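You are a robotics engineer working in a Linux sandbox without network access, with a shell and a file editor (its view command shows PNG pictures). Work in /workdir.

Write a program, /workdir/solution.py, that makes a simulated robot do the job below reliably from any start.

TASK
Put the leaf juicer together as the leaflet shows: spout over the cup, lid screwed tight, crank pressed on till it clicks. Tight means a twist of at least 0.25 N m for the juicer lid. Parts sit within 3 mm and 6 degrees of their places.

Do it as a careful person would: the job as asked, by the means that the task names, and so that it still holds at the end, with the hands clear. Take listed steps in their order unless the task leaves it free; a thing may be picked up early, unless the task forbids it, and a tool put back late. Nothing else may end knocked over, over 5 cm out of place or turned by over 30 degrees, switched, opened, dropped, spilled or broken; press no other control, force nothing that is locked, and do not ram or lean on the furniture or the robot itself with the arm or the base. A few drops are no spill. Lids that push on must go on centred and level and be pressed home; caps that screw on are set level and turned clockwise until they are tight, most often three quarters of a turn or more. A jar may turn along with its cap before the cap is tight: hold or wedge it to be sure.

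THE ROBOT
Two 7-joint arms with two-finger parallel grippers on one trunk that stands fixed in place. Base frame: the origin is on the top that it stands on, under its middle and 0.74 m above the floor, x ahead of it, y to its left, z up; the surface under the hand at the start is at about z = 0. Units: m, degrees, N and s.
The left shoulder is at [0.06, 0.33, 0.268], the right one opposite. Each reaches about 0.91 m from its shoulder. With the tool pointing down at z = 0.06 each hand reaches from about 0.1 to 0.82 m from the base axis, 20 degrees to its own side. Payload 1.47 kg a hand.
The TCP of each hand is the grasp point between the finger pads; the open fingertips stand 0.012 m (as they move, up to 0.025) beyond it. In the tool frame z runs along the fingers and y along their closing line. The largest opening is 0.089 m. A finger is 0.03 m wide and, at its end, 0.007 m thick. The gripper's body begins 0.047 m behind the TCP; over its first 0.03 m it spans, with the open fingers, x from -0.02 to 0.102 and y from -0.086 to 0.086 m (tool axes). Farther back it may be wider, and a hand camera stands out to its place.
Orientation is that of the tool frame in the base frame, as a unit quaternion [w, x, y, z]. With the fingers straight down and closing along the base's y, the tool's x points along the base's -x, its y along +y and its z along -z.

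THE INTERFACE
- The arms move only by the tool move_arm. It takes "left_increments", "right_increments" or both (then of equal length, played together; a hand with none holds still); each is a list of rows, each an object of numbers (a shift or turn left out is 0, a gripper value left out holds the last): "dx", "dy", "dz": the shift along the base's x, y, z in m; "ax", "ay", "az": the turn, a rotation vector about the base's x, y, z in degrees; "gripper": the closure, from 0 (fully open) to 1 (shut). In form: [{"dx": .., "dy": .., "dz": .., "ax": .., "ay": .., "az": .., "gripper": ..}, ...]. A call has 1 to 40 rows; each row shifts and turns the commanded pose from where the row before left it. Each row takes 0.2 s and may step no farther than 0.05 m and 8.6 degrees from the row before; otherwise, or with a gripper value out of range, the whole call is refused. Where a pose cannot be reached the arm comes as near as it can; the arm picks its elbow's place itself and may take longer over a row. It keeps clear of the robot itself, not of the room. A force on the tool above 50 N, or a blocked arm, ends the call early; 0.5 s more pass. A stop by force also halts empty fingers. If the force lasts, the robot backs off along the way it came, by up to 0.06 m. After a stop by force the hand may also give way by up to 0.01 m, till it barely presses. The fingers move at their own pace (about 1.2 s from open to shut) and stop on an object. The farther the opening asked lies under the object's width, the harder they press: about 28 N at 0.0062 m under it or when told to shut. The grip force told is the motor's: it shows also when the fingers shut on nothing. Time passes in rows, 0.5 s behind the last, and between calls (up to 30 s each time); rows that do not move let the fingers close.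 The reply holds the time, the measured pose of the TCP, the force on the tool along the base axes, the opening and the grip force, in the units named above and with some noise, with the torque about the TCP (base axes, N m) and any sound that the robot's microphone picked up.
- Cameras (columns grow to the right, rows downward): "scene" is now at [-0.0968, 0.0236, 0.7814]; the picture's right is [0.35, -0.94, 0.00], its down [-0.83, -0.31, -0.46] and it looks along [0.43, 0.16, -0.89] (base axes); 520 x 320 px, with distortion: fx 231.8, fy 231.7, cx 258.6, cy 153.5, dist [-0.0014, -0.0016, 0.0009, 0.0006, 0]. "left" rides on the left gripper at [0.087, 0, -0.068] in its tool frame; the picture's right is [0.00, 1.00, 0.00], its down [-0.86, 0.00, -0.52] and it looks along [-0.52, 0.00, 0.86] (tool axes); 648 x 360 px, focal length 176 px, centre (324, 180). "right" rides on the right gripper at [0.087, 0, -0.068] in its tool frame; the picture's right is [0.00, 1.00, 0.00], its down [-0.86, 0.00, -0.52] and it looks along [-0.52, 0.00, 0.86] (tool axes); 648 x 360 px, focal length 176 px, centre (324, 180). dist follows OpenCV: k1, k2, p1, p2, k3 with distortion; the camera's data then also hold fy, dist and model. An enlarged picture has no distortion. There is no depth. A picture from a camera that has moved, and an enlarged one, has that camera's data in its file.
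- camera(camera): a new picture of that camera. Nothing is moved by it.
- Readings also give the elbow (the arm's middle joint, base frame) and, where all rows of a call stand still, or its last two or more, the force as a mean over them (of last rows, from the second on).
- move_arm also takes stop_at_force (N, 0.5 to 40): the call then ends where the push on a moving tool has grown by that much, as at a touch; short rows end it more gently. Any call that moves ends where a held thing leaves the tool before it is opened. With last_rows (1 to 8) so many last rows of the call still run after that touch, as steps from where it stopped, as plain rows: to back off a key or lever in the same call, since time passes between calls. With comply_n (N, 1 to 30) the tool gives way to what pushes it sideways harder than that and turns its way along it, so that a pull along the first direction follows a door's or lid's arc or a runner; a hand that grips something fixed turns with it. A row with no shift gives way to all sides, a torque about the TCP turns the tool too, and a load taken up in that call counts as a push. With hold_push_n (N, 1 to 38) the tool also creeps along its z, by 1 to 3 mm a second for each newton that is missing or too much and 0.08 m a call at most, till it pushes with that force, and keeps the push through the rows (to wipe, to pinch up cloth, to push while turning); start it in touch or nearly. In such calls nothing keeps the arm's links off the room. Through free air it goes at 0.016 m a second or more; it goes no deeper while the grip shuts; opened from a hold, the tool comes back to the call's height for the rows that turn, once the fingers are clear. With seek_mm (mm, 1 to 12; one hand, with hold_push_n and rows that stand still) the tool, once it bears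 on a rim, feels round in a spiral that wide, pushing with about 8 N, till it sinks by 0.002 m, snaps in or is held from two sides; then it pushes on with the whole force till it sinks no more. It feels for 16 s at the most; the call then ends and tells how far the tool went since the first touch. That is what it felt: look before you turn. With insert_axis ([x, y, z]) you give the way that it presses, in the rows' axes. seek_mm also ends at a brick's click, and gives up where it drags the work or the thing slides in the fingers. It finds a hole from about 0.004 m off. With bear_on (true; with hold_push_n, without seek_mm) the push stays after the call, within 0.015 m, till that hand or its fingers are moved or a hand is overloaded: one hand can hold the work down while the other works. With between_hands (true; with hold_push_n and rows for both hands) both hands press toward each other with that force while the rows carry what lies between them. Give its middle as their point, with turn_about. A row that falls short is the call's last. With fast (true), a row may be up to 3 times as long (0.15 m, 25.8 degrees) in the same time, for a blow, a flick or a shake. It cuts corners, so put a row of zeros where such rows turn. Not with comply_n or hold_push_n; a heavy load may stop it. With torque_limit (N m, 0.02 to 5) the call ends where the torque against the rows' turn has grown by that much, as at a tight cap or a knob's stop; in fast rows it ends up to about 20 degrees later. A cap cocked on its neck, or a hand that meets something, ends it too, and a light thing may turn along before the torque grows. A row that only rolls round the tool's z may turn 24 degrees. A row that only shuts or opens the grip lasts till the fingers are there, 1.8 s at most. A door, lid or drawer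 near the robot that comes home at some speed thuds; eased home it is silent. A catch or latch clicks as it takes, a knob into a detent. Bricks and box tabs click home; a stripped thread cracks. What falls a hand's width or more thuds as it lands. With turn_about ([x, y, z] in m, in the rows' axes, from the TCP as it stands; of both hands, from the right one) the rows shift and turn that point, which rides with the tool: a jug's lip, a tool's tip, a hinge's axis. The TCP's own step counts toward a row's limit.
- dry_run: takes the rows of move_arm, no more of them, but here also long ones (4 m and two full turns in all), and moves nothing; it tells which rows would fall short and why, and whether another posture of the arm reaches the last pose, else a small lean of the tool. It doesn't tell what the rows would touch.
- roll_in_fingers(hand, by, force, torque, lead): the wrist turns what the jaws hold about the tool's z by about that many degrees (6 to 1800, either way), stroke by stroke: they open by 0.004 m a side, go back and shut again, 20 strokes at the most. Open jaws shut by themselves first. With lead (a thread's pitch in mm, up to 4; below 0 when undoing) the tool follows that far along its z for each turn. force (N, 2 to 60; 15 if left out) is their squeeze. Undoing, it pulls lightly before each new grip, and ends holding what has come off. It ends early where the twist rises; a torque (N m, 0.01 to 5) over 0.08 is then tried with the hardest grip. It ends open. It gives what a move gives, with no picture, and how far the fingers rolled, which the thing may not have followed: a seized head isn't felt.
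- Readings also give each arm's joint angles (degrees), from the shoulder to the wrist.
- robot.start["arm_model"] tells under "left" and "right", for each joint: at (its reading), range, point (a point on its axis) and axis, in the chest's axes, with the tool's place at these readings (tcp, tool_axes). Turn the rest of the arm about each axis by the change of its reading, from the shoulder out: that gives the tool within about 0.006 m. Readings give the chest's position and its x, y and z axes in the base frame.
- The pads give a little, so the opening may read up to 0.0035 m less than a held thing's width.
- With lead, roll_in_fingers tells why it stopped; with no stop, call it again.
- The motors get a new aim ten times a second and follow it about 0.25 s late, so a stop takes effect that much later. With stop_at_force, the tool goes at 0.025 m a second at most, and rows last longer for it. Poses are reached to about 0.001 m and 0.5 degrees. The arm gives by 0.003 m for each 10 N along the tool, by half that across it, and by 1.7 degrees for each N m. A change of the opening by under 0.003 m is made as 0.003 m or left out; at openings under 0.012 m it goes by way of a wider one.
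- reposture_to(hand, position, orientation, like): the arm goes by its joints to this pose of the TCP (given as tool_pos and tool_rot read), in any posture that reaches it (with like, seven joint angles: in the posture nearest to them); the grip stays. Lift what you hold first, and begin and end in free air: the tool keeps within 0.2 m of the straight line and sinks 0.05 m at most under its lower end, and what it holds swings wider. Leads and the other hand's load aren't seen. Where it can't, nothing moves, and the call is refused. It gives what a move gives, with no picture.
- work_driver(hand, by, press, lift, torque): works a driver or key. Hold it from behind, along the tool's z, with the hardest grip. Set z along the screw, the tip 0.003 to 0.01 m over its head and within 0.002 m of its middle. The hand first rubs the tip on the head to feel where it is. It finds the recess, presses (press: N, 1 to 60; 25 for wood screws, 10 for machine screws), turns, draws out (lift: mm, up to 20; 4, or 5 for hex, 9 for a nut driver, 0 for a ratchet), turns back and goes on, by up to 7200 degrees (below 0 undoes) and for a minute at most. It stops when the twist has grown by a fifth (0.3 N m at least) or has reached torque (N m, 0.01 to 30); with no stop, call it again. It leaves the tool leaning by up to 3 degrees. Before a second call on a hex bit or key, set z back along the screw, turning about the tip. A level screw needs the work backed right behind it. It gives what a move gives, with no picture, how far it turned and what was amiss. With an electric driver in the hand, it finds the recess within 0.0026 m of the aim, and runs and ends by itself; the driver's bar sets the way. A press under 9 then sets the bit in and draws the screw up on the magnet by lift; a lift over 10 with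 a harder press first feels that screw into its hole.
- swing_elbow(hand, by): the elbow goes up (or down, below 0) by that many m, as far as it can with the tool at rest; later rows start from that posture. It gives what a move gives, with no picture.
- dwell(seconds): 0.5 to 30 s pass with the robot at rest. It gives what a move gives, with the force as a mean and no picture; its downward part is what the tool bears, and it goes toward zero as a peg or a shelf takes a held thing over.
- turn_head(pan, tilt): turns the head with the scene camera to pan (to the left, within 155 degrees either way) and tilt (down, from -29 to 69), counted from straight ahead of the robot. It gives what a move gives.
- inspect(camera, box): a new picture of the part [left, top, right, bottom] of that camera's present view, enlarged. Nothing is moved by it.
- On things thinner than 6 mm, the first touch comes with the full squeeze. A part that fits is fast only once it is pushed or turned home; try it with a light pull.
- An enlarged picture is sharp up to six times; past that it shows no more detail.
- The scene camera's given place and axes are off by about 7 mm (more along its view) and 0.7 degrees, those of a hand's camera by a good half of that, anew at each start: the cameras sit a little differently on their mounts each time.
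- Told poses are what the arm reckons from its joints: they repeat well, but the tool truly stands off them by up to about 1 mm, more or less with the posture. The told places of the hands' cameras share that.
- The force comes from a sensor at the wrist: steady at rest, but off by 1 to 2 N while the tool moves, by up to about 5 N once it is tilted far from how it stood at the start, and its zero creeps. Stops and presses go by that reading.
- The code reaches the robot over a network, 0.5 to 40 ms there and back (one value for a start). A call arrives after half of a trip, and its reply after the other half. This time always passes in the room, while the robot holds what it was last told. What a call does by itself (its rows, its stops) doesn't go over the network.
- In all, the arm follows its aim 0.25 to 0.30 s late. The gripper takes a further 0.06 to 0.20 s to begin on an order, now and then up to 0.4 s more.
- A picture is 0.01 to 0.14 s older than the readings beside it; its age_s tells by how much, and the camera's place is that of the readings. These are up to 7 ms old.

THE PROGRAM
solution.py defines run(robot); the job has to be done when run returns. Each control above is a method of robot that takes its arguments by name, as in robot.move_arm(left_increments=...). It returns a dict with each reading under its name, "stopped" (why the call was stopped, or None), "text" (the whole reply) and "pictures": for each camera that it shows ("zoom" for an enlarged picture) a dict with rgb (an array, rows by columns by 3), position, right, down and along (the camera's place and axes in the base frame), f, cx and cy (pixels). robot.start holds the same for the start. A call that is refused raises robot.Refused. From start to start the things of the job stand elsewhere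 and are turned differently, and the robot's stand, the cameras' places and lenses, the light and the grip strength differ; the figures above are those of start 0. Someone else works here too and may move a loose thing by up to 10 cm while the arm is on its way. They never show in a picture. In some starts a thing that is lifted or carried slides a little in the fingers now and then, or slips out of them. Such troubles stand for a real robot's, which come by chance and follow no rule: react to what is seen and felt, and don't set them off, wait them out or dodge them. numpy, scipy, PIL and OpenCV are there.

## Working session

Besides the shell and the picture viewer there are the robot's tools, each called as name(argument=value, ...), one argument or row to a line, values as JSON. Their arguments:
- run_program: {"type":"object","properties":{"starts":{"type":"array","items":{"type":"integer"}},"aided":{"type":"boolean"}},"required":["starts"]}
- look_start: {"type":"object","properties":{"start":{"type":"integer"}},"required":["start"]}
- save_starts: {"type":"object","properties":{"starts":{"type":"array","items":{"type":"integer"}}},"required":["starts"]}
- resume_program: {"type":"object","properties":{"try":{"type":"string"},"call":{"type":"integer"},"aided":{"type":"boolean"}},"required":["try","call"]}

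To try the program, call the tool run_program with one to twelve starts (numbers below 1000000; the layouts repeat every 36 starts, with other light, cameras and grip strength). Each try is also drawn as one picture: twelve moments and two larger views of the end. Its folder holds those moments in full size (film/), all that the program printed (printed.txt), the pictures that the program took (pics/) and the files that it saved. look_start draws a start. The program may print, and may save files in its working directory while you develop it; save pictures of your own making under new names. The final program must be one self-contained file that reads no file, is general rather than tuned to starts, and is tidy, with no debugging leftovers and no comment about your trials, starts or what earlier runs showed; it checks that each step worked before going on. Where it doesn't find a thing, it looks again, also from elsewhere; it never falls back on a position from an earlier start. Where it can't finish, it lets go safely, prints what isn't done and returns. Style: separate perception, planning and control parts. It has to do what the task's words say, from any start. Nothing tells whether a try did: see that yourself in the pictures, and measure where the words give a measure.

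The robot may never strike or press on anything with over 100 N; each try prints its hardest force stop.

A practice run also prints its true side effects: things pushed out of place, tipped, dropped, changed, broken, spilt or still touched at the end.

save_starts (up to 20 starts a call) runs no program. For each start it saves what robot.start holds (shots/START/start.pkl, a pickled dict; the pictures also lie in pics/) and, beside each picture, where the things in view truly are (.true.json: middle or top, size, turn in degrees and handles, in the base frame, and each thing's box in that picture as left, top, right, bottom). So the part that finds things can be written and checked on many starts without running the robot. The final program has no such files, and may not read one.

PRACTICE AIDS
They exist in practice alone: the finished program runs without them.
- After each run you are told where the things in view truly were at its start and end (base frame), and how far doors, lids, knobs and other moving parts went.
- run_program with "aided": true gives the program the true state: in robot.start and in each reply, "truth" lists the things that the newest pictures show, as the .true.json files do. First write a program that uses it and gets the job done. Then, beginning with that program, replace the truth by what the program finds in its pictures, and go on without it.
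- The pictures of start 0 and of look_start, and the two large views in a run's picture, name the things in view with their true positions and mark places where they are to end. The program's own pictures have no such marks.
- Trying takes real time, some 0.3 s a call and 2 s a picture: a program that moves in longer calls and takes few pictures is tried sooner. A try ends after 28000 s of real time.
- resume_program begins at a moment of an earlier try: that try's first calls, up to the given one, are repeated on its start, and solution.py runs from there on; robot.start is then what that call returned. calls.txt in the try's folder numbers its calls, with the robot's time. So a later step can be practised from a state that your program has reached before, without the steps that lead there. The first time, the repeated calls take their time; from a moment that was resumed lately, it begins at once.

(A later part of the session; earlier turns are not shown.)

```bash
cd /workdir; cat src/40_detect.py src/45_eyes.py
```

```text
# ======================================================================================
# Perception: finding things
# ======================================================================================

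Aspect = collections.namedtuple("Aspect", "edges tangents patches paints weights halo")
SLANT = (1, -2, 2)   # an ordinary direction to see a thing from


@functools.cache
def aspect(shape, direction):
    """What a shape shows toward a direction. Paints that cover little of it weigh more for their area."""
    eye = shape.middle + max(0.35, 3 * shape.radius) * unit(np.array(direction))
    points, paints, away = shape.sketch(eye, 26)
    painted = (away == 0) & [paint in PAINTS for paint in paints]
    paints = paint_numbers(paints[painted])
    weights = (np.bincount(paints)[paints] / max(len(paints), 1)) ** -0.5
    return Aspect(*shape.visible_edges(eye, shape.radius / 6), points[painted], paints, weights,
                  points[(away > 1.5) & (away < 2.5)])


def likeness(view, shape, frames, blur=None):
    """For each pose, a quick guess at how much of the colours and, given a blur, the edges the shape explains."""
    eyes = ((view.eye - frames[:, :3, 3])[:, None] @ frames[:, :3, :3])[:, 0]
    codes = np.rint(3 * unit(eyes - shape.middle)).astype(int)
    _, firsts, groups = np.unique(codes @ [49, 7, 1], return_index=True, return_inverse=True)
    usual, odds, result = aspect(shape, SLANT), view.picture.paint_odds, np.zeros(len(frames))
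    for group, first in enumerate(firsts):
        look, chosen = aspect(shape, tuple(codes[first])), frames[groups == group]
        merit = view.sample(odds, apply(chosen, look.patches), look.paints) @ look.weights / usual.weights.sum()
        spilt = view.sample(odds, apply(chosen, look.halo), np.bincount(usual.paints).argmax())
        merit -= np.maximum(spilt, 0).sum(1) / len(usual.halo)
        if blur is not None:
            points = apply(chosen, look.edges)
            pixels, normals = view.normals(points, look.tangents @ chosen[:, :3, :3].transpose(0, 2, 1))
            support = (view.picture.edge_support(pixels, normals, blur) - 0.2) * view.sees(pixels)
            merit = 0.5 * merit + 0.8 * support.sum(1) / len(usual.edges)
        result[groups == group] = merit
    return result


def overlap(view, shape, frame):
    """How well a placed shape and the patch of its paints in the picture cover each other, from 0 to 1."""
    points, paints, away = shape.sketch(apply(inverse(frame), view.eye), 50)
    pixels = view.project(apply(frame, points))
    chances, seen = (np.float32(view.picture.read(view.picture.paint_odds, pixels)) + 1) / 2, view.sees(pixels)
    inside, outside = seen & (away == 0), seen & (away > 1) & (away < 10)
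    any_own = chances[:, paints_of(shape)].max(1)
    found = (chances[inside, paint_numbers(paints[inside])] + any_own[inside]).sum() / 2
    return found / (inside.sum() + np.maximum(2 * any_own[outside] - 1, 0).sum() + 1)


def peaks(guesses, merits, apart, count, least):
    """The best rows of x, y and yaw, leaving out those that are much like a better one."""
    chosen = []
    while len(chosen) < count and merits.max(initial=least) > least:
        chosen.append(guesses[merits.argmax()])
        alike = ((np.linalg.norm(guesses[:, :2] - chosen[-1][:2], axis=1) < apart)
                 & (abs(wrap(guesses[:, 2] - chosen[-1][2])) < 50))
        merits = np.where(alike, least, merits)
    return chosen


def spots_round(centres, reach, step):
    """Level grids of points within reach of some centres."""
    offsets = grid(*[np.arange(-reach, reach + MM, step)] * 2, [0])
    return (np.reshape(centres, (-1, 1, 3)) + offsets[length(offsets) < reach]).reshape(-1, 3)


def search(views, thing, rest, spots, step, yaws=None):
    """Likely poses of a thing that lies in one way on the table, as pairs of merit and pose, the best first.

    Its middle is tried over spots that are a step apart.
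    """
    shape, middle = thing.shape, apply(rest, thing.shape.middle)
    if not len(spots):
        return []
    if yaws is None:
        yaws = [0] if thing.plain and abs(rest[2, 2]) > 0.99 else range(0, 360, 15)

    def frames(guesses):
        x, y, yaw = np.transpose(guesses)
        return flat_pose(x, y, 0, yaw) @ pose(-middle * (1, 1, 0)) @ rest

    def merits(guesses, fineness=None):
        size = np.median([view.pixel_size(np.r_[guesses[0, :2], middle[2]]) for view in views])
        return sum(likeness(view, shape, frames(guesses), fineness and min(8, round(0.5 * fineness / size)))
                   for view in views)

    guesses = np.c_[np.repeat(spots[:, :2], len(yaws), 0), np.tile(yaws, len(spots))]
    guesses = guesses[np.argsort(-in_batches(merits, guesses, 800))[:400]]
    nudges = grid(*[np.linspace(-0.7, 0.7, 5) * step] * 2, np.linspace(-9, 9, 5) if len(yaws) > 1 else [0])
    found = []
    for guess in peaks(guesses, merits(guesses, step), shape.radius / 2, 4, -0.1):
        near = merits(guess + nudges, step / 3)
        found.append((near.max(), frames(guess + nudges[[near.argmax()]])[0]))
    return sorted(found, key=lambda pair: -pair[0])


def search_step(shape):
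    return max(shape.radius / 11, 5 * MM)


def sightings(view, thing, rests, free_points):
    """Where a thing may have its middle by a camera's whole view, the likeliest first."""
    shape, found = thing.shape, []
    for rest in rests:
        points = free_points * (1, 1, 0) + apply(rest, shape.middle) * (0, 0, 1)
        centres = peaks(points, view.paint_blob(paints_of(shape), points, 0.6 * shape.radius), 1.2 * shape.radius, 5, 0.04)
        step = 1.3 * search_step(shape)
        found += search([view], thing, rest, spots_round(centres, 0.55 * shape.radius, step), step)
    return [apply(frame, shape.middle) for merit, frame in sorted(found, key=lambda pair: -pair[0]) if merit > 0.15]


Sighting = collections.namedtuple("Sighting", "score thing frame")


def explanations(view, middle, rests, height_slack):
    """What may lie near a point, by a close view, the best first. `rests` tells how each thing may lie."""
    guesses = []
    for thing, ways in rests.items():
        step = search_step(thing.shape)
        spots = spots_round(middle, 0.03, step)
        if view.sample(view.picture.paint_odds, spots[:, None], paints_of(thing.shape)).clip(0).max(1).mean() > 0.03:
            found = [pair for rest in ways for pair in search([view], thing, rest, spots, step)]
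            guesses += [(merit, thing, frame) for merit, frame in sorted(found, key=lambda pair: -pair[0])[:3 + len(ways)]]
    found = []
    for merit, thing, frame in guesses:
        if merit > max(0.05, 0.5 * max(guess[0] for guess in guesses)):
            fit = measure([(view, thing.shape)], Slack(frame, (2, 2, height_slack), (0.3, 0.3, 5)), 2)
            found.append(Sighting(rating(view, thing, fit), thing, laid_like(fit.frame, frame)))
    return sorted(found, key=lambda sighting: -sighting.score)


def rating(view, thing, fit):
    """How well a measured pose explains both the edges and the colours of a picture, up to 1."""
    if fit.in_view < 0.5:
        return 0.0
    score = (fit.agreement + overlap(view, thing.shape, fit.frame)) / 2
    if thing is bowl:
        spout = spout_fit(view, fit.frame)
        score -= 0.2 * spout.in_view * max(0, 0.7 - spout.agreement)
    return score


def tumbled(view, thing, middle):
    """Sightings of a thing that may lean or perch anyhow along the line of sight to a point, the best first."""
    shape, found = thing.shape, []
    for frame in bred_poses(view, thing, middle):
        for reach in (5, 2):
            fit = measure([(view, shape)], Slack(frame, [reach] * 3, [reach] * 3, pose(apply(frame, shape.middle))), 1)
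            frame = fit.frame
        skin = apply(frame, shape.skin)
        if skin[:, 2].min() > -4 * MM and room_at(skin, view.screens).min() < 8 * MM:
            found.append(Sighting(rating(view, thing, fit), thing, frame))
    return sorted(found, key=lambda sighting: -sighting.score)


def bred_poses(view, thing, middle, count=5000):
    """A few unlike poses that are left when the best of many random ones are varied less and less."""
    dice, shape = np.random.default_rng(0), thing.shape
    line = view.eye + np.linspace(0.4, 2, 400)[:, None] * (middle - view.eye)
    line = line[(line[:, 2] > 0) & (np.minimum(line[:, 2], room_at(line, view.screens)) < shape.radius)]
    centres = dice.choice(np.vstack([middle, line]), count) + dice.normal(size=(count, 3)) * 0.25 * shape.radius
    spins = Rotation.from_quat(dice.normal(size=(count, 4)))
    for spread, kept in ((1, 200), (0.7, 100), (0.5, 60), (0.3, 40), (0.2, 20), (0.1, 7)):
        frames = np.tile(np.eye(4), (len(centres), 1, 1))
        frames[:, :3, :3], frames[:, :3, 3] = spins.as_matrix(), centres - spins.apply(shape.middle)
        blur = min(8, round(0.15 * spread * shape.radius / view.pixel_size(middle)) + 1)
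        merits = in_batches(lambda some: likeness(view, shape, some, blur), frames, 2500)
        merits += 20 * np.minimum(apply(frames, shape.skin[::3])[..., 2].min(1) + 3 * MM, 0)
        order = np.argsort(-merits)
        axes = frames[order, :3, 2:3] if thing.plain else frames[order, :3, ::2]
        best = order[np.sort(np.unique(np.rint(2 * axes), axis=0, return_index=True)[1])[:kept]]
        parents, scatter = np.resize(best, count // 2), spread * (np.arange(count // 2) >= len(best))[:, None]
        nudges = dice.normal(size=(3, len(parents), 3)) * scatter
        centres = centres[parents] + shape.radius * (0.12 * nudges[0] + 0.4 * nudges[1, :, :1] * unit(middle - view.eye))
        spins = Rotation.from_rotvec(0.3 * nudges[2]) * spins[parents]
    return frames[best]


def spout_fit(view, frame):
    """Whether the spout, which alone tells how the bowl is turned, shows where it should."""
    return refine([(view.behind([(BOWL_BODY, frame)]), SPOUT)], Slack(frame, (0.5, 0.5, 0.5), (0.2, 0.2, 1)),
                  np.zeros(6), (2, 1.5))


def laid_like(measured, resting):
    """A measured pose, given the height and tilt of a pose that rests on the table."""
    twist = yaw_of(measured @ inverse(resting))
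    return flat_pose(*measured[:2, 3], resting[2, 3], twist) @ pose(rotation=resting[:3, :3])


def table_tint(view, points):
    """The commonest plain colour at these points of the picture."""
    picture, pixels = view.picture, view.project(points)
    plain = view.sees(pixels) & (np.linalg.norm(picture.read(picture.grain(2), pixels), axis=1) < 0.2)
    tints = picture.read(picture.tints, pixels[plain])
    if len(tints) < 30:
        return None
    alike = (abs(tints[::len(tints) // 200 + 1, None, :2] - tints[:, :2]) < (0.02, 0.035)).all(2)
    return np.median(tints[alike[alike.sum(1).argmax()]], axis=0)


def find_table(views):
    """The table's frame: where its top covers most of the table's colour, backed by the wall's."""
    cell, steps = 0.02, np.arange(-1.5, 1.5, 0.02)
    spots = grid(steps, steps, [0])
    votes = sum(view.sample(view.picture.table_odds, spots) for view in views)
    votes = np.clip(votes, -1, 1).reshape(len(steps), -1).astype(np.float32)
    best, frame = -np.inf, None
    for yaw in range(0, 180, 2):
        index = ((apply(turn(Z_AXIS, yaw), spots)[:, 1::-1] - steps[0]) / cell).astype(np.float32)
        turned = cv2.remap(votes, index.reshape(*votes.shape, 2), None, cv2.INTER_LINEAR)
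        covered = cv2.blur(turned, tuple(np.rint(2 * TABLE_HALF[::-1] / cell).astype(int)))
        if covered.max() > best:
            best, frame = covered.max(), turn(Z_AXIS, yaw) @ pose(spots[covered.argmax()])
    slack = Slack(frame, (20, 20, 0.1), (0.01, 0.01, 2))
    frame = refine([(view, TABLE) for view in views], slack, np.zeros(6), (8, 5, 3)).frame
    wall = grid(np.arange(-0.7, 0.7, 0.02), [TABLE_HALF[1]], np.arange(0.04, 0.4, 0.02))

    def backing(table):
        return sum(view.sample(view.picture.paint_odds, apply(table, wall), paint_numbers(["tile"])).clip(0).sum()
                   for view in views)

    return max(frame, frame @ turn(Z_AXIS, 180), key=backing)


# ======================================================================================
# Perception: using the cameras
# ======================================================================================

LIKELY = 0.56     # the least score of a sighting that is believed
CERTAIN = 0.66    # and of one that overrules an earlier sighting elsewhere


class Eyes:
    """Takes pictures with the robot at rest, and enters what they show into the world."""

    def __init__(self, link, world, start):
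        self.link, self.world = link, world
        self.lenses = {camera: Lens() for camera in ("scene", *SIDES)}
        self.whole = {camera: Picture(start["pictures"][camera], lens) for camera, lens in self.lenses.items()}
        self.head = None

    def frame(self, camera):
        if camera == "scene":
            return self.head
        return self.world.tools[camera] @ CAMERA_MOUNT @ self.lenses[camera].correction

    def view_of(self, camera, shot):
        if camera == "scene":
            axes = np.column_stack([shot["right"], shot["down"], shot["along"]])
            self.head = pose(shot["position"], Rotation.from_matrix(axes).as_matrix())
        return View(Picture(shot, self.lenses[camera]), self.frame(camera), self.world.robot_shapes())

    def look(self, camera):
        """A camera's whole view, or None as long as it hasn't seen the table to judge colours by."""
        self.link.settle()
        view = self.view_of(camera, self.link("camera", camera=camera)["pictures"][camera])
        if self.world.table is None:
            top = grid(np.arange(0, 0.5, 0.01), np.arange(-0.3, 0.3, 0.01), [0])
        else:
            top = self.world.table_points(0.015, 0.03)
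        lens = self.lenses[camera]
        if self.world.table is not None or lens.table_tint is None:
            tint = table_tint(view.behind(self.world.things()), top)
            lens.table_tint = lens.table_tint if tint is None else tint
        return None if lens.table_tint is None else view

    def look_with_all(self):
        return {camera: view for camera in self.lenses if (view := self.look(camera))}

    def close_up(self, camera, points, margin=0.0):
        """An enlarged view that holds these points and a margin round them."""
        self.link.settle()
        whole = View(self.whole[camera], self.frame(camera))
        size = whole.picture.size
        pixels = np.clip(whole.project(np.vstack([points + margin * way for way in (*np.eye(3), *-np.eye(3))])), 0, size)
        half = np.clip((np.ptp(pixels, axis=0) / size).max(), 1 / 6, 1) * size / 2
        centre = np.clip((pixels.min(0) + pixels.max(0)) / 2, half, size - half)
        box = [int(round(edge)) for edge in (*(centre - half), *(centre + half))]
        return self.view_of(camera, self.link("inspect", camera=camera, box=box)["pictures"]["zoom"])

    def see_fingers(self, side):
        """A close view of a hand's own fingers, in the tool's frame, and their outline."""
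        outline = finger_outline(self.world.openings[side])
        picture = self.close_up(side, apply(self.world.tools[side], outline.skin), 0.014).picture
        return View(picture, CAMERA_MOUNT), outline

    def calibrate(self, side, sights):
        """Works out from views of its fingers how a hand's camera sits. Tells whether that went well."""
        shifts = grid(*[np.arange(-16, 17, 2) * MM] * 3)

        def support_in(view, outline, some_shifts):
            points, tangents, _ = view.edges_of(outline, np.eye(4))
            pixels, normals = view.normals(points[::2] + some_shifts[:, None], tangents[::2])
            return (view.picture.edge_support(pixels, normals, 3) * view.picture.shows(pixels)).mean(1)

        support = sum(in_batches(functools.partial(support_in, *sight), shifts, 1000) for sight in sights)
        slack = Slack(np.eye(4), (5, 5, 5), (0.5, 0.5, 0.5), pivot=CAMERA_MOUNT)
        fit = max((refine(sights, slack, np.r_[shifts[index] @ CAMERA_MOUNT[:3, :3], 0, 0, 0], (8, 5, 3, 2, 1.5, 1.5))
                   for index in np.argsort(-support)[:3]), key=lambda fit: fit.agreement)
        self.lenses[side].correction = inverse(CAMERA_MOUNT) @ inverse(fit.frame) @ CAMERA_MOUNT
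        return fit.agreement > 0.6

    def find_leaflet(self, views):
        table = self.world.table
        spots = apply(table, grid(np.arange(-0.7, 0.7, 0.04), np.arange(0, 0.43, 0.04), [0]))
        found = search(views, leaflet, leaflet.rest_poses[0], spots, 0.04, yaw_of(table) + np.arange(-30, 31, 15))
        merits = [merit for merit, _ in found] + [0, 0]
        if merits[0] > max(0.6, 1.7 * merits[1]):
            slack = Slack(found[0][1], (12, 12, 0.1), (0.01, 0.01, 3))
            self.world.places[leaflet] = measure([(view, LEAFLET) for view in views], slack).frame

    def examine(self, camera, view):
        """Searches a camera's present view for the things whose places aren't known."""
        world, tried = self.world, []
        for thing in (base, *world.loose_parts()):
            if thing in world.places:
                continue
            points = world.table_points(0.01, 0.02, 0.01)
            points = points[room_at(points, world.things() + world.stands()) > 0.005]
            for middle in sightings(view.behind(world.things()), thing, world.ways[thing], points)[:3]:
                if thing not in world.places and all(length(middle - other) > 0.025 for other in tried):
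                    tried.append(middle)
                    self.identify(camera, middle, thing)

    def identify(self, camera, middle, sought):
        """Looks closely at where a thing seems to have its middle, and enters what truly lies there."""
        world = self.world
        rivals = [base] if sought is base else world.loose_parts()
        view = self.close_up(camera, middle[None], sought.shape.radius + 0.035)
        found = explanations(view.behind(world.things()), middle, {thing: world.ways[thing] for thing in rivals},
                             7 if camera == "scene" else 0.7)
        if found and found[0].score > (CERTAIN if found[0].thing in world.places else LIKELY):
            world.places[found[0].thing] = found[0].frame

    def recheck(self, side, part):
        """Makes sure from above of where a part and its neighbours lie, and seeks those that have moved."""
        world, view = self.world, self.look(side)
        if view is None:
            raise Trouble(f"the {side} camera doesn't see the table")
        middle = world.middle(part)
        del world.places[part]
        for other in world.loose_parts():
            if other in world.places and length(world.middle(other) - middle) < 0.25:
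                frame, rest_of_view = world.places[other], view.behind(world.things(without=[other]))
                if rest_of_view.sees(view.project(apply(frame, other.shape.skin))).mean() > 0.7:
                    fit = measure([(rest_of_view, other.shape)], Slack(frame, (6, 6, 0.5), (0.1, 0.1, 3)))
                    world.places[other] = laid_like(fit.frame, frame)
                    if overlap(rest_of_view, other.shape, fit.frame) < 0.25:
                        world.lose(other)
        self.identify(side, middle, part)
        if part not in world.places:
            world.lose(part)
        self.examine(side, view)

    def locate(self, view, thing, shifts, turns):
        """Measures a standing thing near its known place."""
        slack = Slack(self.world.places[thing], shifts, turns)
        return measure([(view.behind(self.world.things(without=[thing])), thing.shape)], slack)

    def locate_load(self, side, view):
        """Measures how a part sits in the fingers. Tells whether it was seen there."""
        world = self.world
        part = world.loads[side][0]
        slack = Slack(world.load_pose(side), (2, 0.7, 2), (1, 3, 2), pivot=world.tools[side] @ shift(z=0.012))
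        fit = measure([(view.behind(world.things(without=[part])), part.shape)], slack)
        if fit.agreement > 0.3:
            world.loads[side] = (part, inverse(world.tools[side]) @ fit.frame)
        return fit.agreement > 0.3
```

```bash
cd /workdir; cat src/50_routes.py
```

```text
# ======================================================================================
# Planning: ways through the air
# ======================================================================================

LOW_THINGS = 0.11      # no loose part stands higher
TALL_THINGS = 0.28     # nor does the leaflet
MARGIN = 0.025         # kept from everything on the way
SCATTER = np.radians([12, 12, 12, 15, 8, 8, 40])   # of the postures that are tried near a route's ends
MOST_BRIDGES = 3


class NoWay(Trouble):
    """An arm can't get to where it is wanted."""


def high_postures(arm, radii, bearings, rolls):
    """Postures with the hand high up and pointing down, at bearings from the shoulder that count outward."""
    radius, bearing, roll = grid(radii, bearings, rolls).T
    tools = flat_pose(*arm.shoulder[:2], 0.36, bearing * arm.outward) @ flat_pose(radius, 0, 0, 180 + roll) @ TOOL_DOWN
    postures, solved = arm.postures(tools, 0)
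    return postures[solved & (arm.slack(postures) > 4)]


class Airspace:
    """Finds postures and routes that keep an arm, its hand and its load clear of everything."""

    def __init__(self, world):
        self.world = world
        self.perches = {side: high_postures(arm, [0.21, 0.3, 0.44, 0.58], range(-130, 171, 20), [-135, -65, 0, 65, 135])
                        for side, arm in world.arms.items()}
        self.parkings = {side: self.balls(side, high_postures(arm, [0.3, 0.55], range(-10, 171, 20), [0]))
                         for side, arm in world.arms.items()}

    def balls(self, side, postures, opening=None):
        """Balls that wrap the arm, its hand and its load in each posture: centres, radii and link numbers."""
        arm = self.world.arms[side]
        if side in self.world.loads and opening is None:
            part, grasp = self.world.loads[side]
            centres, radii = hand_balls(self.world.openings[side])
            centres, radii = np.vstack([centres, apply(grasp, part.shape.middle)]), np.r_[radii, part.shape.radius]
        else:
            centres, radii = hand_balls(opening or WIDEST)
        return arm.balls(postures, centres), np.r_[arm.ball_radii, radii], np.r_[arm.ball_links, np.full(len(radii), 8)]

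    def tall_things(self):
        tall = [(thing.shape, frame) for thing, frame in self.world.places.items()
                if apply(frame, thing.shape.skin)[:, 2].max() > LOW_THINGS]
        return tall + [(WALLS, self.world.table)]

    def rooms(self, centres, radii, links, solids):
        """For each posture, the room left to each solid, to the robot's stands and to the arm itself."""
        outer, wrist, upper = links >= 4, links >= 6, links <= 3
        rooms = [(shape.gap(frame, centres) - radii).min(1) for shape, frame in solids]
        rooms.append((room_at(centres[:, outer], self.world.keep_outs()) - radii[outer]).min(1))
        rooms.append((gaps_between(centres[:, wrist], centres[:, upper], radii[upper]) - radii[wrist, None]).min((1, 2)))
        return np.transpose(rooms)

    def flight_rooms(self, centres, radii, links, solids):
        """As `rooms`, and the height over what may stand on the table as well."""
        floor = np.where((links >= 4) & (leaflet not in self.world.places), TALL_THINGS, LOW_THINGS)
        return np.c_[self.rooms(centres, radii, links, solids), (centres[..., 2] - radii - floor).min(1)]

    def wrapped(self, side, postures):
        """An arm in all of these postures at once, as a placed shape."""
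        centres, radii, _ = self.balls(side, postures)
        return Shape(Balls(centres.reshape(-1, 3), np.tile(radii, len(postures)))), np.eye(4)

    def free_perches(self, side, solids):
        perches = self.perches[side]
        return perches[self.flight_rooms(*self.balls(side, perches), solids).min(1) > 1.5 * MARGIN]

    def routes(self, side, stops, later=()):
        """A route that takes the other arm out of the way, if need be, and this arm's route to the first stop.

        The other arm has to be clear of all the stops, and had best be clear of the way to the later ones too.
        """
        present = self.world.postures[side]
        aside = Roadmap(self, other(side), present)
        legs = itertools.pairwise([present, *stops, *later])
        way = np.vstack([np.linspace(a, b, int(effort(b - a) / 0.3) + 2) for a, b in legs])
        centres, radii, _ = self.balls(other(side), aside.nodes)
        needed, wanted = (np.array([(shape.gap(frame, balls) - radii).min() for balls in centres])
                          for shape, frame in (self.wrapped(side, np.array(stops)), self.wrapped(side, way)))
        drawbacks = np.where(needed > 0.012, 80 * np.maximum(0, 0.06 - needed) + 25 * np.maximum(0, 0.06 - wanted), np.inf)
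        drawbacks += 5 * aside.arm.past_mast(aside.nodes) + 2 * (centres[:, -1, 0] < -0.15)
        drawbacks[1:aside.first_perch] += 1
        for _ in range(3):
            retreat = aside.path(drawbacks)
            if retreat is None:
                break
            try:
                return aside.legs(retreat), self.route(side, stops[0], aside.nodes[retreat[-1]])
            except NoWay:
                drawbacks[length(aside.nodes[:len(drawbacks), :4] - aside.nodes[retreat[-1], :4]) < 0.5] = np.inf
        raise NoWay(f"the {side} arm has no free way")

    def route(self, side, goal, beside):
        """An arm's route to a posture while the other arm stands in the posture `beside`."""
        roadmap = Roadmap(self, side, beside, goal)
        path = roadmap.path([np.inf, 0])
        if path is None:
            raise NoWay(f"the {side} arm has no free way")
        return roadmap.legs(path)

    def route_home(self, side):
        """A route that takes an arm back to its own side, as far as that is possible."""
        roadmap = Roadmap(self, side, self.world.postures[other(side)])
        home = high_postures(roadmap.arm, [0.4], [30], [0])
        return roadmap.legs(roadmap.path(5 * effort((roadmap.nodes - home) * (np.arange(7) < 6))) or [])

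    def room_beside(self, side, centres, radii):
        """For the balls of an arm in some postures, the most room that the other arm can leave them."""
        parked, sizes, links = self.parkings[other(side)]
        free = self.flight_rooms(parked, sizes, links, self.tall_things()).min(1) > MARGIN
        near = (length(centres - self.world.arms[other(side)].shoulder) < 0.35).any(1)
        room = np.full(len(centres), 0.2)
        if near.any():
            room[near] = np.max([(gaps_between(centres[near], balls[links < 5], sizes[links < 5]) - radii[:, None]).min((1, 2))
                                 for balls in parked[free]], axis=0)
        return room

    def lookouts(self, points):
        """For postures of either arm: the side, the posture, and how well its camera sees each point."""
        screens = self.world.things() + self.world.stands()
        found = []
        for side, arm in self.world.arms.items():
            perches = self.free_perches(side, self.tall_things())
            perches = perches[~arm.past_mast(perches)]
            for posture, camera in zip(perches, arm.tools(perches) @ CAMERA_MOUNT):
                x, y, z = apply(inverse(camera), points).T
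                ranges = np.linalg.norm(points - camera[:3, 3], axis=1)
                seen = (abs(x) < 1.3 * z) & (y > -0.85 * z) & (y < 0.1 * z) & (ranges < 0.65)
                if seen.any():
                    seen[seen] = np.isinf(range_to(screens, camera[:3, 3], unit(points[seen] - camera[:3, 3])))
                    found.append((side, posture, seen * (1.2 - ranges)))
        return found


class Roadmap:
    """Postures of an arm, the present one and any goal first, joined by straight lines of the joints.

    The other arm stands in the posture `beside`. A line is checked only when a path is to use it.
    """

    def __init__(self, airspace, side, beside, *goal):
        self.airspace, self.side, self.arm = airspace, side, airspace.world.arms[side]
        self.solids = airspace.tall_things() + [airspace.wrapped(other(side), beside[None])]
        ends = np.array([airspace.world.postures[side], *goal])
        self.end_balls = airspace.balls(side, ends)
        self.end_rooms = airspace.flight_rooms(*self.end_balls, self.solids)
        self.nodes, self.costs = ends, 0.5 + effort(ends - ends[:, None])
        self.passable = functools.cache(self.check_line)
        self.dice = np.random.default_rng(0)
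        raised, solved = self.arm.solve(shift(z=0.12) @ self.arm.tools(ends), ends)
        self.add(np.vstack([raised[solved], self.scattered(np.repeat(ends, 60, 0))]))
        self.first_perch = len(self.nodes)
        self.add(airspace.free_perches(side, self.solids))

    def scattered(self, postures):
        return postures + self.dice.normal(size=postures.shape) * SCATTER

    def add(self, postures):
        """Enters those of these postures that keep the margin. Each is joined to the ends and to its neighbours."""
        known, ends = len(self.nodes), len(self.end_rooms)
        self.nodes = np.vstack([self.nodes, postures[(self.arm.slack(postures) > 4) & self.clear(postures)]])
        costs = 0.5 + effort(self.nodes - self.nodes[:, None])
        between = costs[ends:, ends:]
        between[between > 1.5] = np.inf
        costs[:known, :known] = self.costs
        self.costs = costs

    def bridge(self, wanted):
        """Adds postures round the narrowest gaps between the start's part of the map and that of the wanted nodes."""
        near, far = (self.nodes[np.isfinite(dijkstra(self.costs, indices=ends, min_only=True))] for ends in ([0], wanted))
        gaps = effort(near[:, None] - far)
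        first, second = np.unravel_index(np.argsort(gaps, axis=None)[:30].repeat(10), gaps.shape)
        line = near[first] + self.dice.random((len(first), 1)) * (far[second] - near[first])
        self.add((line + self.scattered(line)) / 2)

    def clear(self, postures):
        """Whether each posture keeps the margin, which is smaller near an end that has less room itself."""
        balls = self.airspace.balls(self.side, postures)
        away = length(balls[0][:, None] - self.end_balls[0]).mean(2)
        needed = np.minimum(MARGIN, (self.end_rooms + 0.1 * away[..., None]).min(1) - 4 * MM)
        return (self.airspace.flight_rooms(*balls, self.solids) >= needed).all(1)

    def check_line(self, first, second):
        return self.clear(joint_line(self.nodes[first], self.nodes[second])).all()

    def path(self, drawbacks):
        """The nodes on the way to that of the first nodes for which the way's cost and the drawback add up to the least."""
        wanted, bridges = np.flatnonzero(np.isfinite(drawbacks)), 0
        for _ in range(2000 if len(wanted) else 0):
            totals, before = dijkstra(self.costs, indices=0, return_predecessors=True)
            totals = totals[:len(drawbacks)] + drawbacks
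            if np.isinf(totals).all():
                if bridges == MOST_BRIDGES:
                    break
                self.bridge(wanted)
                bridges += 1
                continue
            path = [np.argmin(totals)]
            while path[0] != 0:
                path.insert(0, before[path[0]])
            blocked = [(a, b) for a, b in itertools.pairwise(path) if not self.passable(a, b)]
            if not blocked:
                return path
            for a, b in blocked:
                self.costs[a, b] = self.costs[b, a] = np.inf
        return None

    def legs(self, path):
        """The postures to go through along a path, with its needless corners cut."""
        if len(path) < 2:
            return []
        reach = max(index for index in range(1, len(path)) if self.passable(path[0], path[index]))
        return short_legs(self.arm, self.nodes[path[0]], self.nodes[path[reach]]) + self.legs(path[reach:])


def other(side):
    return SIDES[1 - SIDES.index(side)]


def effort(turns):
    """How much of a move these joint turns are; the last joint counts least."""
    return length(turns * (1, 1, 1, 1, 0.6, 0.6, 0.35))


def joint_line(start, end):
    return np.linspace(start, end, int(effort(end - start) / 0.06) + 2)


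def short_legs(arm, start, end):
    """Cuts a line of the joints into legs in which the tool neither swings wide nor sags."""
    path = arm.tools(np.linspace(start, end, 9))[:, :3, 3]
    wide = np.linalg.norm(path - np.linspace(path[0], path[-1], 9), axis=1).max()
    if wide < 0.13 and path[:, 2].min() > path[[0, -1], 2].min() - 0.025:
        return [end]
    return short_legs(arm, start, (start + end) / 2) + short_legs(arm, (start + end) / 2, end)
```

```bash
cd /workdir; cat src/55_grasps.py src/60_control.py
```

```text
# ======================================================================================
# Planning: which hand takes a part how, and where to
# ======================================================================================

class OutOfReach(Trouble):
    """No way is known to get a part from where it lies into the juicer."""

    weight = 2


@dataclasses.dataclass
class Site:
    """A pose of the tool that an arm can come straight down to or, in the air, along its fingers."""

    tool: np.ndarray
    entry: np.ndarray        # the pose at which the straight way begins
    postures: np.ndarray     # from there to the site
    cost: float


@dataclasses.dataclass
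class Move:
    """One carry of a part: into the juicer or, if it has to be turned up or passed on, to a spot on the table."""

    part: Thing
    side: str
    grip: Grip
    hold: np.ndarray      # the tool's pose in the part's frame
    pick: Site
    drop: Site = None
    target: np.ndarray = None
    seats: bool = False
    cost: float = 0.0
    giver: "Move" = None  # the other hand's move that brings the part, if it is taken over in the air

    @property
    def first(self):
        return self.giver or self


EASY = 7          # a cost up to which no better way is sought
BACK_OFF = 0.1    # how far apart the hands stand before and after they meet


def cheapest(moves):
    return min(filter(None, moves), key=lambda move: move.cost, default=None)


def shortfall(values, ample, least):
    """A cost that is 0 for ample values, nears 1 as they shrink and is endless below the least."""
    return np.where(values < least, np.inf, np.maximum(0, 1 - values / ample) ** 2)


class Planner:
    def __init__(self, world, airspace):
        self.world, self.airspace = world, airspace
        self.spoilt = []     # sides and tool poses at which something has gone wrong

    def next_move(self, part):
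        """The first carry of the cheapest way to get a part into the juicer."""
        best, place = None, self.world.places[part]
        for stops, passed in ((0, False), (1, False), (0, True), (1, True), (2, False)):
            best = cheapest([best, self.best_move(part, place, stops, passed)])
            if best and best.cost < EASY * (1 + stops + passed):
                break
        if best is None:
            raise OutOfReach(f"neither hand can bring the {part.name} to its place")
        return best

    def best_move(self, part, place, stops, passed=False):
        """The first carry of the cheapest way with so many stops on the table; at the last the part stands upright."""
        if passed and tilt_of(place) < 45:
            return None
        picks = self.picks(part, place, part.grips + part.other_grips if stops or passed else part.grips)
        if passed:
            picks = self.takeovers(part, picks)
        if stops == 0:
            return cheapest(self.fittings(part, picks))
        options = []
        for move in self.stagings(part, picks, [rest for rest in part.rest_poses if (tilt_of(rest) < 1) == (stops == 1)]):
            onward = self.best_move(part, move.target, stops - 1)
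            if onward:
                options.append(dataclasses.replace(move, cost=move.cost + onward.cost + 3))
                if onward.cost < EASY * stops or len(options) == 3:
                    break
        return cheapest(options)

    def way_down(self, move):
        """The rest of a carry that puts the part in the fingers down on the table."""
        best = cheapest(self.stagings(move.part, [move], move.part.rest_poses))
        if best is None:
            raise Trouble(f"there is no place to put the {move.part.name} down")
        return best

    def handling(self, part, grips):
        """The cheapest way to get the fingers onto a part that stays where it is."""
        best = cheapest(self.picks(part, self.world.places[part], grips))
        if best is None:
            raise OutOfReach(f"neither hand can get at the {part.name}")
        return best

    def picks(self, part, place, grips):
        """All ways to take up a part that lies at this pose."""
        moves, ignored = [], [part, *self.in_line(part, place)]
        for grip in grips:
            holds = np.array([grip.hold(bearing) for bearing in grip.bearings])
            holds = holds[handy(place @ holds)]
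            if len(holds) and not grip.aside:
                fingers = apply(holds, gripper(round(grip.coming)).skin)
                holds = holds[part.shape.gap(np.eye(4), fingers).min(1) > 2.5 * MM]
            for side in SIDES if len(holds) else ():
                sites = self.sites(side, grip.coming, place @ holds, self.lift(part, place), ignored)
                moves += [Move(part, side, grip, hold, site,
                               cost=site.cost + 0.5 * effort(site.postures[0] - self.world.postures[side]))
                          for hold, site in zip(holds, sites) if site]
        return moves

    def takeovers(self, part, picks):
        """For the picks of a part that isn't upright, how the other hand can take it by its top in the air."""
        grip, moves = part.grips[0], []
        holds = np.array([grip.hold(bearing) for bearing in grip.bearings])
        hands = apply(holds, gripper(round(WIDEST / MM)).skin)
        meetings = {side: list(filter(None, self.midair_sites(side, self.meeting_poses(side)))) for side in SIDES if picks}
        for (giver, _), alike in itertools.groupby(picks, lambda pick: (pick.side, pick.grip)):
            pick, taker = cheapest(alike), other(giver)
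            rooms = gripper(round(pick.grip.width)).gap(pick.hold, hands).min(1)
            for hold in holds[rooms > max(4 * MM, rooms.max() - 0.5 * MM)][:2] if meetings[taker] else ():
                tools = np.array([site.tool for site in meetings[taker]]) @ inverse(hold) @ pick.hold
                moves.append(cheapest(
                    Move(part, taker, grip, hold, taking, giver=dataclasses.replace(pick, drop=giving),
                         cost=pick.cost + giving.cost + taking.cost + 3)
                    for taking, giving in zip(meetings[taker], self.midair_sites(giver, tools)) if giving))
        return sorted(filter(None, moves), key=lambda move: move.side)

    def meeting_poses(self, side):
        """Poses of a tool high over the table in which it points level toward the other arm's side."""
        x, y, z, heading, roll = grid([0.25, 0.38, 0.5], np.linspace(-0.3, 0.3, 5), [0.22, 0.3], [-30, 0, 30], range(0, 360, 90)).T
        tools = (flat_pose(x, y, z, heading - 90 * self.world.arms[side].outward) @ turn(Y_AXIS, 90)
                 @ flat_pose(0, 0, 0, roll))
        return tools[self.world.on_table(tools[:, :3, 3], 0.15)]

    def fittings(self, part, picks):
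        """Those picks that can go on into the juicer, each with where it ends."""
        seat = self.world.places[base] @ part.seat_pose
        moves = []
        for (side, _), alike in itertools.groupby(picks, lambda pick: (pick.side, pick.grip)):
            alike = sorted(alike, key=lambda pick: pick.cost)[:None if part.keyed else 1]
            yaws = [0] if part.keyed else range(0, 360, 15)
            moves += self.carries(side, part, [(pick, seat @ turn(Z_AXIS, yaw)) for pick in alike for yaw in yaws], True)
        return moves

    def stagings(self, part, picks, rests):
        """The cheapest few carries to a free spot on the table, no two to the same spot and way of lying."""
        targets = [(spot, yaw) for spot in self.free_spots(part) for yaw in range(0, 360, 30)]
        moves = []
        for rest in rests:
            centred = pose(-apply(rest, part.shape.middle) * (1, 1, 0)) @ rest
            found = []
            for (side, _), alike in itertools.groupby(picks, lambda pick: (pick.side, pick.grip)):
                pick = cheapest([pick for pick in alike if handy((rest @ pick.hold)[None])[0]])
                if pick and targets:
                    found += self.carries(side, part, [(pick, flat_pose(*spot, yaw) @ centred) for spot, yaw in targets], False)
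            by_spot = collections.defaultdict(list)
            for move in found:
                by_spot[tuple(np.round(apply(move.target, part.shape.middle), 3))].append(move)
            moves += map(cheapest, by_spot.values())
        return sorted(moves, key=lambda move: move.cost)[:6]

    def carries(self, side, part, pairs, seats):
        """Moves for pairs of a pick and a target, as far as the arm can set the part down there."""
        tools = np.array([target @ pick.hold for pick, target in pairs])
        grip = pairs[0][0].grip
        lift = max(self.lift(part, target) for _, target in pairs)
        sites = self.sites(side, grip.leaving, tools, lift, [part, *self.in_line(part, pairs[0][1])])
        return [dataclasses.replace(pick, drop=site, target=target, seats=seats,
                                    cost=pick.cost + site.cost + 0.3 * effort(site.postures[0] - pick.pick.postures[0]))
                for (pick, target), site in zip(pairs, sites) if site]

    def free_spots(self, part):
        """A few clear spots on the table, those first that both arms reach with ease."""
        points = self.world.table_points(0.025, 0.1, 0.02)
        points = points[points[:, 0] > 0.12]
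        room = room_at(points, self.world.things(without=[part]) + self.world.stands() + [(WALLS, self.world.table)])
        reaches = np.array([np.linalg.norm(points[:, :2] - arm.shoulder[:2], axis=1) for arm in self.world.arms.values()])
        awkward = np.maximum(0, abs(reaches - 0.45) - 0.12)
        merits = np.where(room > 0.065, 1 + 3 * np.minimum(room, 0.13) - awkward.sum(0) - 2 * awkward.min(0), 0)
        return [(x, y, 0) for x, y, _ in peaks(points, merits, 0.12, 6, 0)]

    def in_line(self, part, place):
        """The fitted parts that a part at this pose is in or on."""
        middle = apply(place, part.shape.middle)
        return [thing for thing in self.world.fitted if length((self.world.places[thing][:3, 3] - middle)[:2]) < 0.036]

    def lift(self, part, place):
        """How far a part has to rise from this pose to pass over everything near it."""
        tops = [apply(frame, thing.shape.skin)[:, 2].max() for thing, frame in self.world.places.items()
                if thing in self.world.fitted and np.linalg.norm((frame - place)[:2, 3]) < 0.13]
        return max(tops + [LOW_THINGS]) + MARGIN + 0.005 + part.shape.radius - apply(place, part.shape.middle)[2]

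    def sites(self, side, opening_mm, tools, lift, ignored):
        """For each tool pose a site, or None where the hand or the arm can't get there."""
        arm, sites = self.world.arms[side], [None] * len(tools)
        wrists = np.linalg.norm(tools[:, :3, 3] - 0.25 * tools[:, :3, 2] - arm.shoulder, axis=1)
        costs = np.where(handy(tools) & (wrists < 0.74), (180 - tilt_of(tools)) / 60, np.inf)
        for tool in (tool for hand, tool in self.spoilt if hand == side):
            costs += (length(tools[:, :3, 3] - tool[:3, 3]) < 0.05) * (1.5 + 3 * (abs(tools - tool).max((1, 2)) < 0.4))
        solids = self.world.things(without=ignored) + [(WALLS, self.world.table)]
        chosen = np.flatnonzero(np.isfinite(costs))
        if len(chosen):
            costs[chosen] += 4 * shortfall(self.hand_room(opening_mm, tools[chosen], solids), 0.02, 2 * MM)
        for swivel in (0, 35, -35, 70, -70):
            chosen = [index for index, site in enumerate(sites)
                      if np.isfinite(costs[index]) and (site is None or site.cost > costs[index] + 0.5 + abs(swivel) / 100)]
            if not chosen:
                break
            postures, hardship = self.descents(side, opening_mm * MM, tools[chosen], lift, swivel, solids)
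            for index, stages, cost in zip(chosen, postures.swapaxes(0, 1), costs[chosen] + hardship):
                if cost < (sites[index].cost if sites[index] else np.inf):
                    sites[index] = Site(tools[index], shift(z=lift) @ tools[index], stages, cost)
        return sites

    def hand_room(self, opening_mm, tools, solids):
        """The least room that the hand has on its way down to each of these poses."""
        hand = gripper(round(opening_mm))
        near = [(shape, frame) for shape, frame in solids + self.world.keep_outs()
                if shape.gap(frame, tools[:, :3, 3]).min() < 0.2]
        room = np.where(apply(tools, hand.skin)[..., 2].min(1) > 0.5 * MM, 0.1, -1)
        centres, radii = hand_balls(opening_mm * MM)
        for rise, (shape, frame) in itertools.product((0, 0.03, 0.07), near):
            raised = shift(z=rise) @ tools
            close = (room > 0) & ((shape.gap(frame, apply(raised, centres)) - radii).min(1) < 0.02)
            if close.any():
                room[close] = np.minimum(room[close], shape.gap(frame, apply(raised[close], hand.skin)).min(1))
        return room

    def descents(self, side, opening, tools, lift, swivel, solids):
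        """The postures over, halfway down to and at each tool pose, and how hard these are on the arm."""
        arm = self.world.arms[side]
        stages = [arm.postures(shift(z=lift) @ tools, swivel)]
        for rise in (lift / 2, 0):
            stages.append(arm.solve(shift(z=rise) @ tools, stages[-1][0], 6))
        postures, solved = map(np.array, zip(*stages))
        centres, radii, links = self.airspace.balls(side, postures.reshape(-1, 7), opening)
        bare = links < 8
        large = [(shape, frame) for shape, frame in solids if shape.radius > 0.1]
        rooms = np.c_[self.airspace.rooms(centres[:, bare], radii[bare], links[bare], large),
                      (centres[:, bare, 2] - radii[bare]).min(1)].min(1).reshape(3, -1).min(0)
        rooms = np.minimum(rooms, self.airspace.rooms(centres[:len(tools)], radii, links, large).min(1))
        beside = self.airspace.room_beside(side, centres, radii).reshape(3, -1).min(0)
        costs = (abs(swivel) / 100 + 3 * arm.past_mast(postures[0]) + strain(arm, postures)
                 + 4 * shortfall(rooms, 0.05, 0.008) + 3 * shortfall(beside, 0.08, 0.012))
        return postures, np.where(solved.all(0), costs, np.inf)

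    def midair_sites(self, side, tools):
        """For each tool pose in the air a site, or None where the arm can't get there."""
        arm = self.world.arms[side]
        stages = [arm.postures(tools @ shift(z=-BACK_OFF), 0)]
        stages.append(arm.solve(tools, stages[0][0]))
        postures, solved = map(np.array, zip(*stages))
        rooms = self.airspace.flight_rooms(*self.airspace.balls(side, postures.reshape(-1, 7), WIDEST),
                                           self.airspace.tall_things()).min(1).reshape(2, -1).min(0)
        costs = strain(arm, postures) + 4 * shortfall(rooms, 0.06, MARGIN) + 4 * tools[:, 2, 3]
        return [Site(tool, tool @ shift(z=-BACK_OFF), stages, cost) if cost < np.inf else None
                for tool, stages, cost in zip(tools, postures.swapaxes(0, 1), np.where(solved.all(0), costs, np.inf))]

    def free_roll(self, side, longest):
        """The ends of a span of turns about the fingers, from the present pose, in which the hand meets nothing."""
        world, angles = self.world, np.arange(-longest, longest + 1, 10)
        arm = world.arms[side]
        postures = world.postures[side] + np.radians(angles)[:, None] * arm.roll_turn
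        solids = (world.things(without=[base, *PARTS]) + [(WALLS, world.table)]
                  + [self.airspace.wrapped(other(side), world.postures[other(side)][None])])
        rooms = self.airspace.rooms(*self.airspace.balls(side, postures), solids).min(1)
        slacks = arm.slack(postures)
        blocked = angles[(rooms < min(0.015, rooms[angles == 0][0] - MM)) | (slacks < min(12, slacks[angles == 0][0]))]
        low = blocked[blocked < 0].max(initial=-longest - 10) + 10
        high = blocked[blocked > 0].min(initial=longest + 10) - 10
        span = min(longest, high - low)
        start = np.clip(-span / 2, low, high - span)
        return start, start + span


def strain(arm, postures):
    """How hard some stages of postures are on the arm: near a stop, stretched out, or with a straight wrist."""
    return (2 * shortfall(arm.slack(postures).min(0), 20, 2) + 3 * shortfall(np.degrees(postures[..., 3]).min(0), 60, 25)
            + shortfall(abs(np.degrees(postures[..., 5])).min(0), 20, 5))


def handy(tools):
    """Whether the fingers point down or slant, closing level, with the camera not underneath."""
    return (tools[:, 2, 2] < -0.35) & (abs(tools[:, 2, 1]) < 0.15) & (tools[:, 2, 0] > -0.5)


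# ======================================================================================
# Control: moving the arms and the fingers
# ======================================================================================

class Lost(Trouble):
    """A part has left the fingers or its place, through no fault of the plan."""

    weight = 0.5


class Link:
    """The robot's controls. Each reply keeps the world up to date."""

    def __init__(self, robot, world):
        self.robot, self.world = robot, world
        self.settled = True

    def __call__(self, control, **arguments):
        try:
            reply = getattr(self.robot, control)(**arguments)
        except self.robot.Refused as refusal:
            raise Trouble(f"{control} was refused: {refusal}") from refusal
        if "left_tool_pos" in reply:
            self.world.read(reply)
            self.settled = control == "dwell"
        return reply

    def settle(self):
        if not self.settled:
            self("dwell", seconds=0.5)


class Motion:
    def __init__(self, link, world, airspace):
        self.link, self.world, self.airspace = link, world, airspace
        self.asked = dict.fromkeys(SIDES, WIDEST)

    def fingers(self, side, opening):
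        opening = float(np.clip(opening, 0, WIDEST))
        if opening != self.asked[side] or abs(opening - self.world.openings[side]) > 2 * MM:
            self.asked[side] = opening
            self.link("move_arm", **{f"{side}_increments": [{"gripper": 1 - opening / WIDEST}]})

    def grasp(self, side, grip):
        """Shuts the fingers hard. Tells whether they stopped on something as wide as this grip."""
        self.fingers(side, (grip.width - 10) * MM)
        return -4.5 < self.world.openings[side] / MM - grip.width < 3

    def check_loads(self):
        for side, (part, _) in self.world.loads.items():
            if self.world.openings[side] < self.asked[side] + 2.5 * MM:
                self.world.lose(self.world.unload(side))
                raise Lost(f"the {part.name} slipped out of the fingers")

    def rows(self, side, rows, **options):
        """Plays rows of twists. Tells whether something stopped them, and gives the last reply's text."""
        names = ("dx", "dy", "dz", "ax", "ay", "az")
        rows = [dict(zip(names, map(float, np.r_[row[:3], np.degrees(row[3:])]))) for row in rows]
        for first in range(0, len(rows), 40):
            reply = self.link("move_arm", **{f"{side}_increments": rows[first:first + 40]}, **options)
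            self.check_loads()
            if reply["stopped"]:
                break
        return bool(reply["stopped"]), reply["text"]

    def glide(self, side, target, step=0.03, **options):
        """Takes the tool straight toward a pose. Tells whether something stopped it."""
        return self.rows(side, rows_between(self.world.tools[side], target, step), **options)[0]

    def reach(self, side, target, step=0.03):
        """Takes the tool straight to a pose through free air."""
        if self.glide(side, target, step) or distance(self.world.tools[side], target) > 5 * MM:
            raise Trouble(f"the {side} hand didn't get where it should")

    def lower(self, side, target, gentle=0.006, force=4):
        """Takes the tool to a pose below, slowly over the last stretch. Tells whether it touched something."""
        start = self.world.tools[side]
        if start[2, 3] - target[2, 3] > gentle + MM:
            near = shift(z=gentle) @ target
            rows = rows_between(start, near, 0.005) + rows_between(near, target, 0.0015)
        else:
            rows = rows_between(start, target, 0.0015)
        return self.rows(side, rows, stop_at_force=force)[0]

    def ease(self, side, way):
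        """Shifts the tool by a vector, gently at first."""
        start = self.world.tools[side]
        eased = pose(unit(way) * min(length(way), 0.016)) @ start
        self.rows(side, rows_between(start, eased, 0.008) + rows_between(eased, pose(way) @ start, 0.025))

    def rise(self, side, height):
        """Takes the tool straight up to this height."""
        way = height - self.world.tools[side][2, 3]
        if way > MM:
            self.ease(side, way * Z_AXIS)

    def back_off(self, side, site):
        """Takes the tool out along a site's straight way, if it is on that way."""
        outward, left = unit((site.entry - site.tool)[:3, 3]), (site.entry - self.world.tools[side])[:3, 3]
        if left @ outward > MM and length(np.cross(left, outward)) < 0.06:
            self.ease(side, left @ outward * outward)

    def press(self, side, force, rows=10, **options):
        """Pushes along the fingers with this force for a while. Gives the reply's text."""
        return self.rows(side, np.zeros((rows, 6)), hold_push_n=force, **options)[1]

    def feel_for_hole(self, side):
        self.press(side, 8, seek_mm=3, insert_axis=[0, 0, -1])

    def travel(self, side, stops, later=()):
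        """Takes an arm through the air to the first of some postures, and the other one out of the way of all."""
        try:
            retreat, advance = self.airspace.routes(side, stops, later)
        except NoWay:
            self.follow(side, self.airspace.route_home(side))
            retreat, advance = self.airspace.routes(side, stops, later)
        self.follow(other(side), retreat)
        self.follow(side, advance)

    def follow(self, side, route):
        arm = self.world.arms[side]
        for posture in route:
            tool = arm.tools(posture[None])[0]
            try:
                stopped = self.link("reposture_to", hand=side, position=tool[:3, 3].tolist(),
                                    orientation=np.roll(Rotation.from_matrix(tool[:3, :3]).as_quat(), 1).tolist(),
                                    like=np.degrees(posture).tolist())["stopped"]
            except Trouble:
                path = arm.tools(joint_line(self.world.postures[side], posture))
                stopped, _ = self.rows(side, [row for a, b in zip(path, path[1:]) for row in rows_between(a, b, 0.04)])
            self.check_loads()
            if stopped or distance(self.world.tools[side], tool) > 0.02:
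                raise Trouble(f"the {side} arm was stopped on its way")


def rows_between(start, end, step):
    """Equal twists, along and about the base's axes, that lead from one pose to another."""
    twist = np.r_[end[:3, 3] - start[:3, 3], twist_of(end @ inverse(start))[3:]]
    count = int(max(np.linalg.norm(twist[:3]) / step, np.degrees(np.linalg.norm(twist[3:])) / 7)) + 1
    return [twist / count] * count
```

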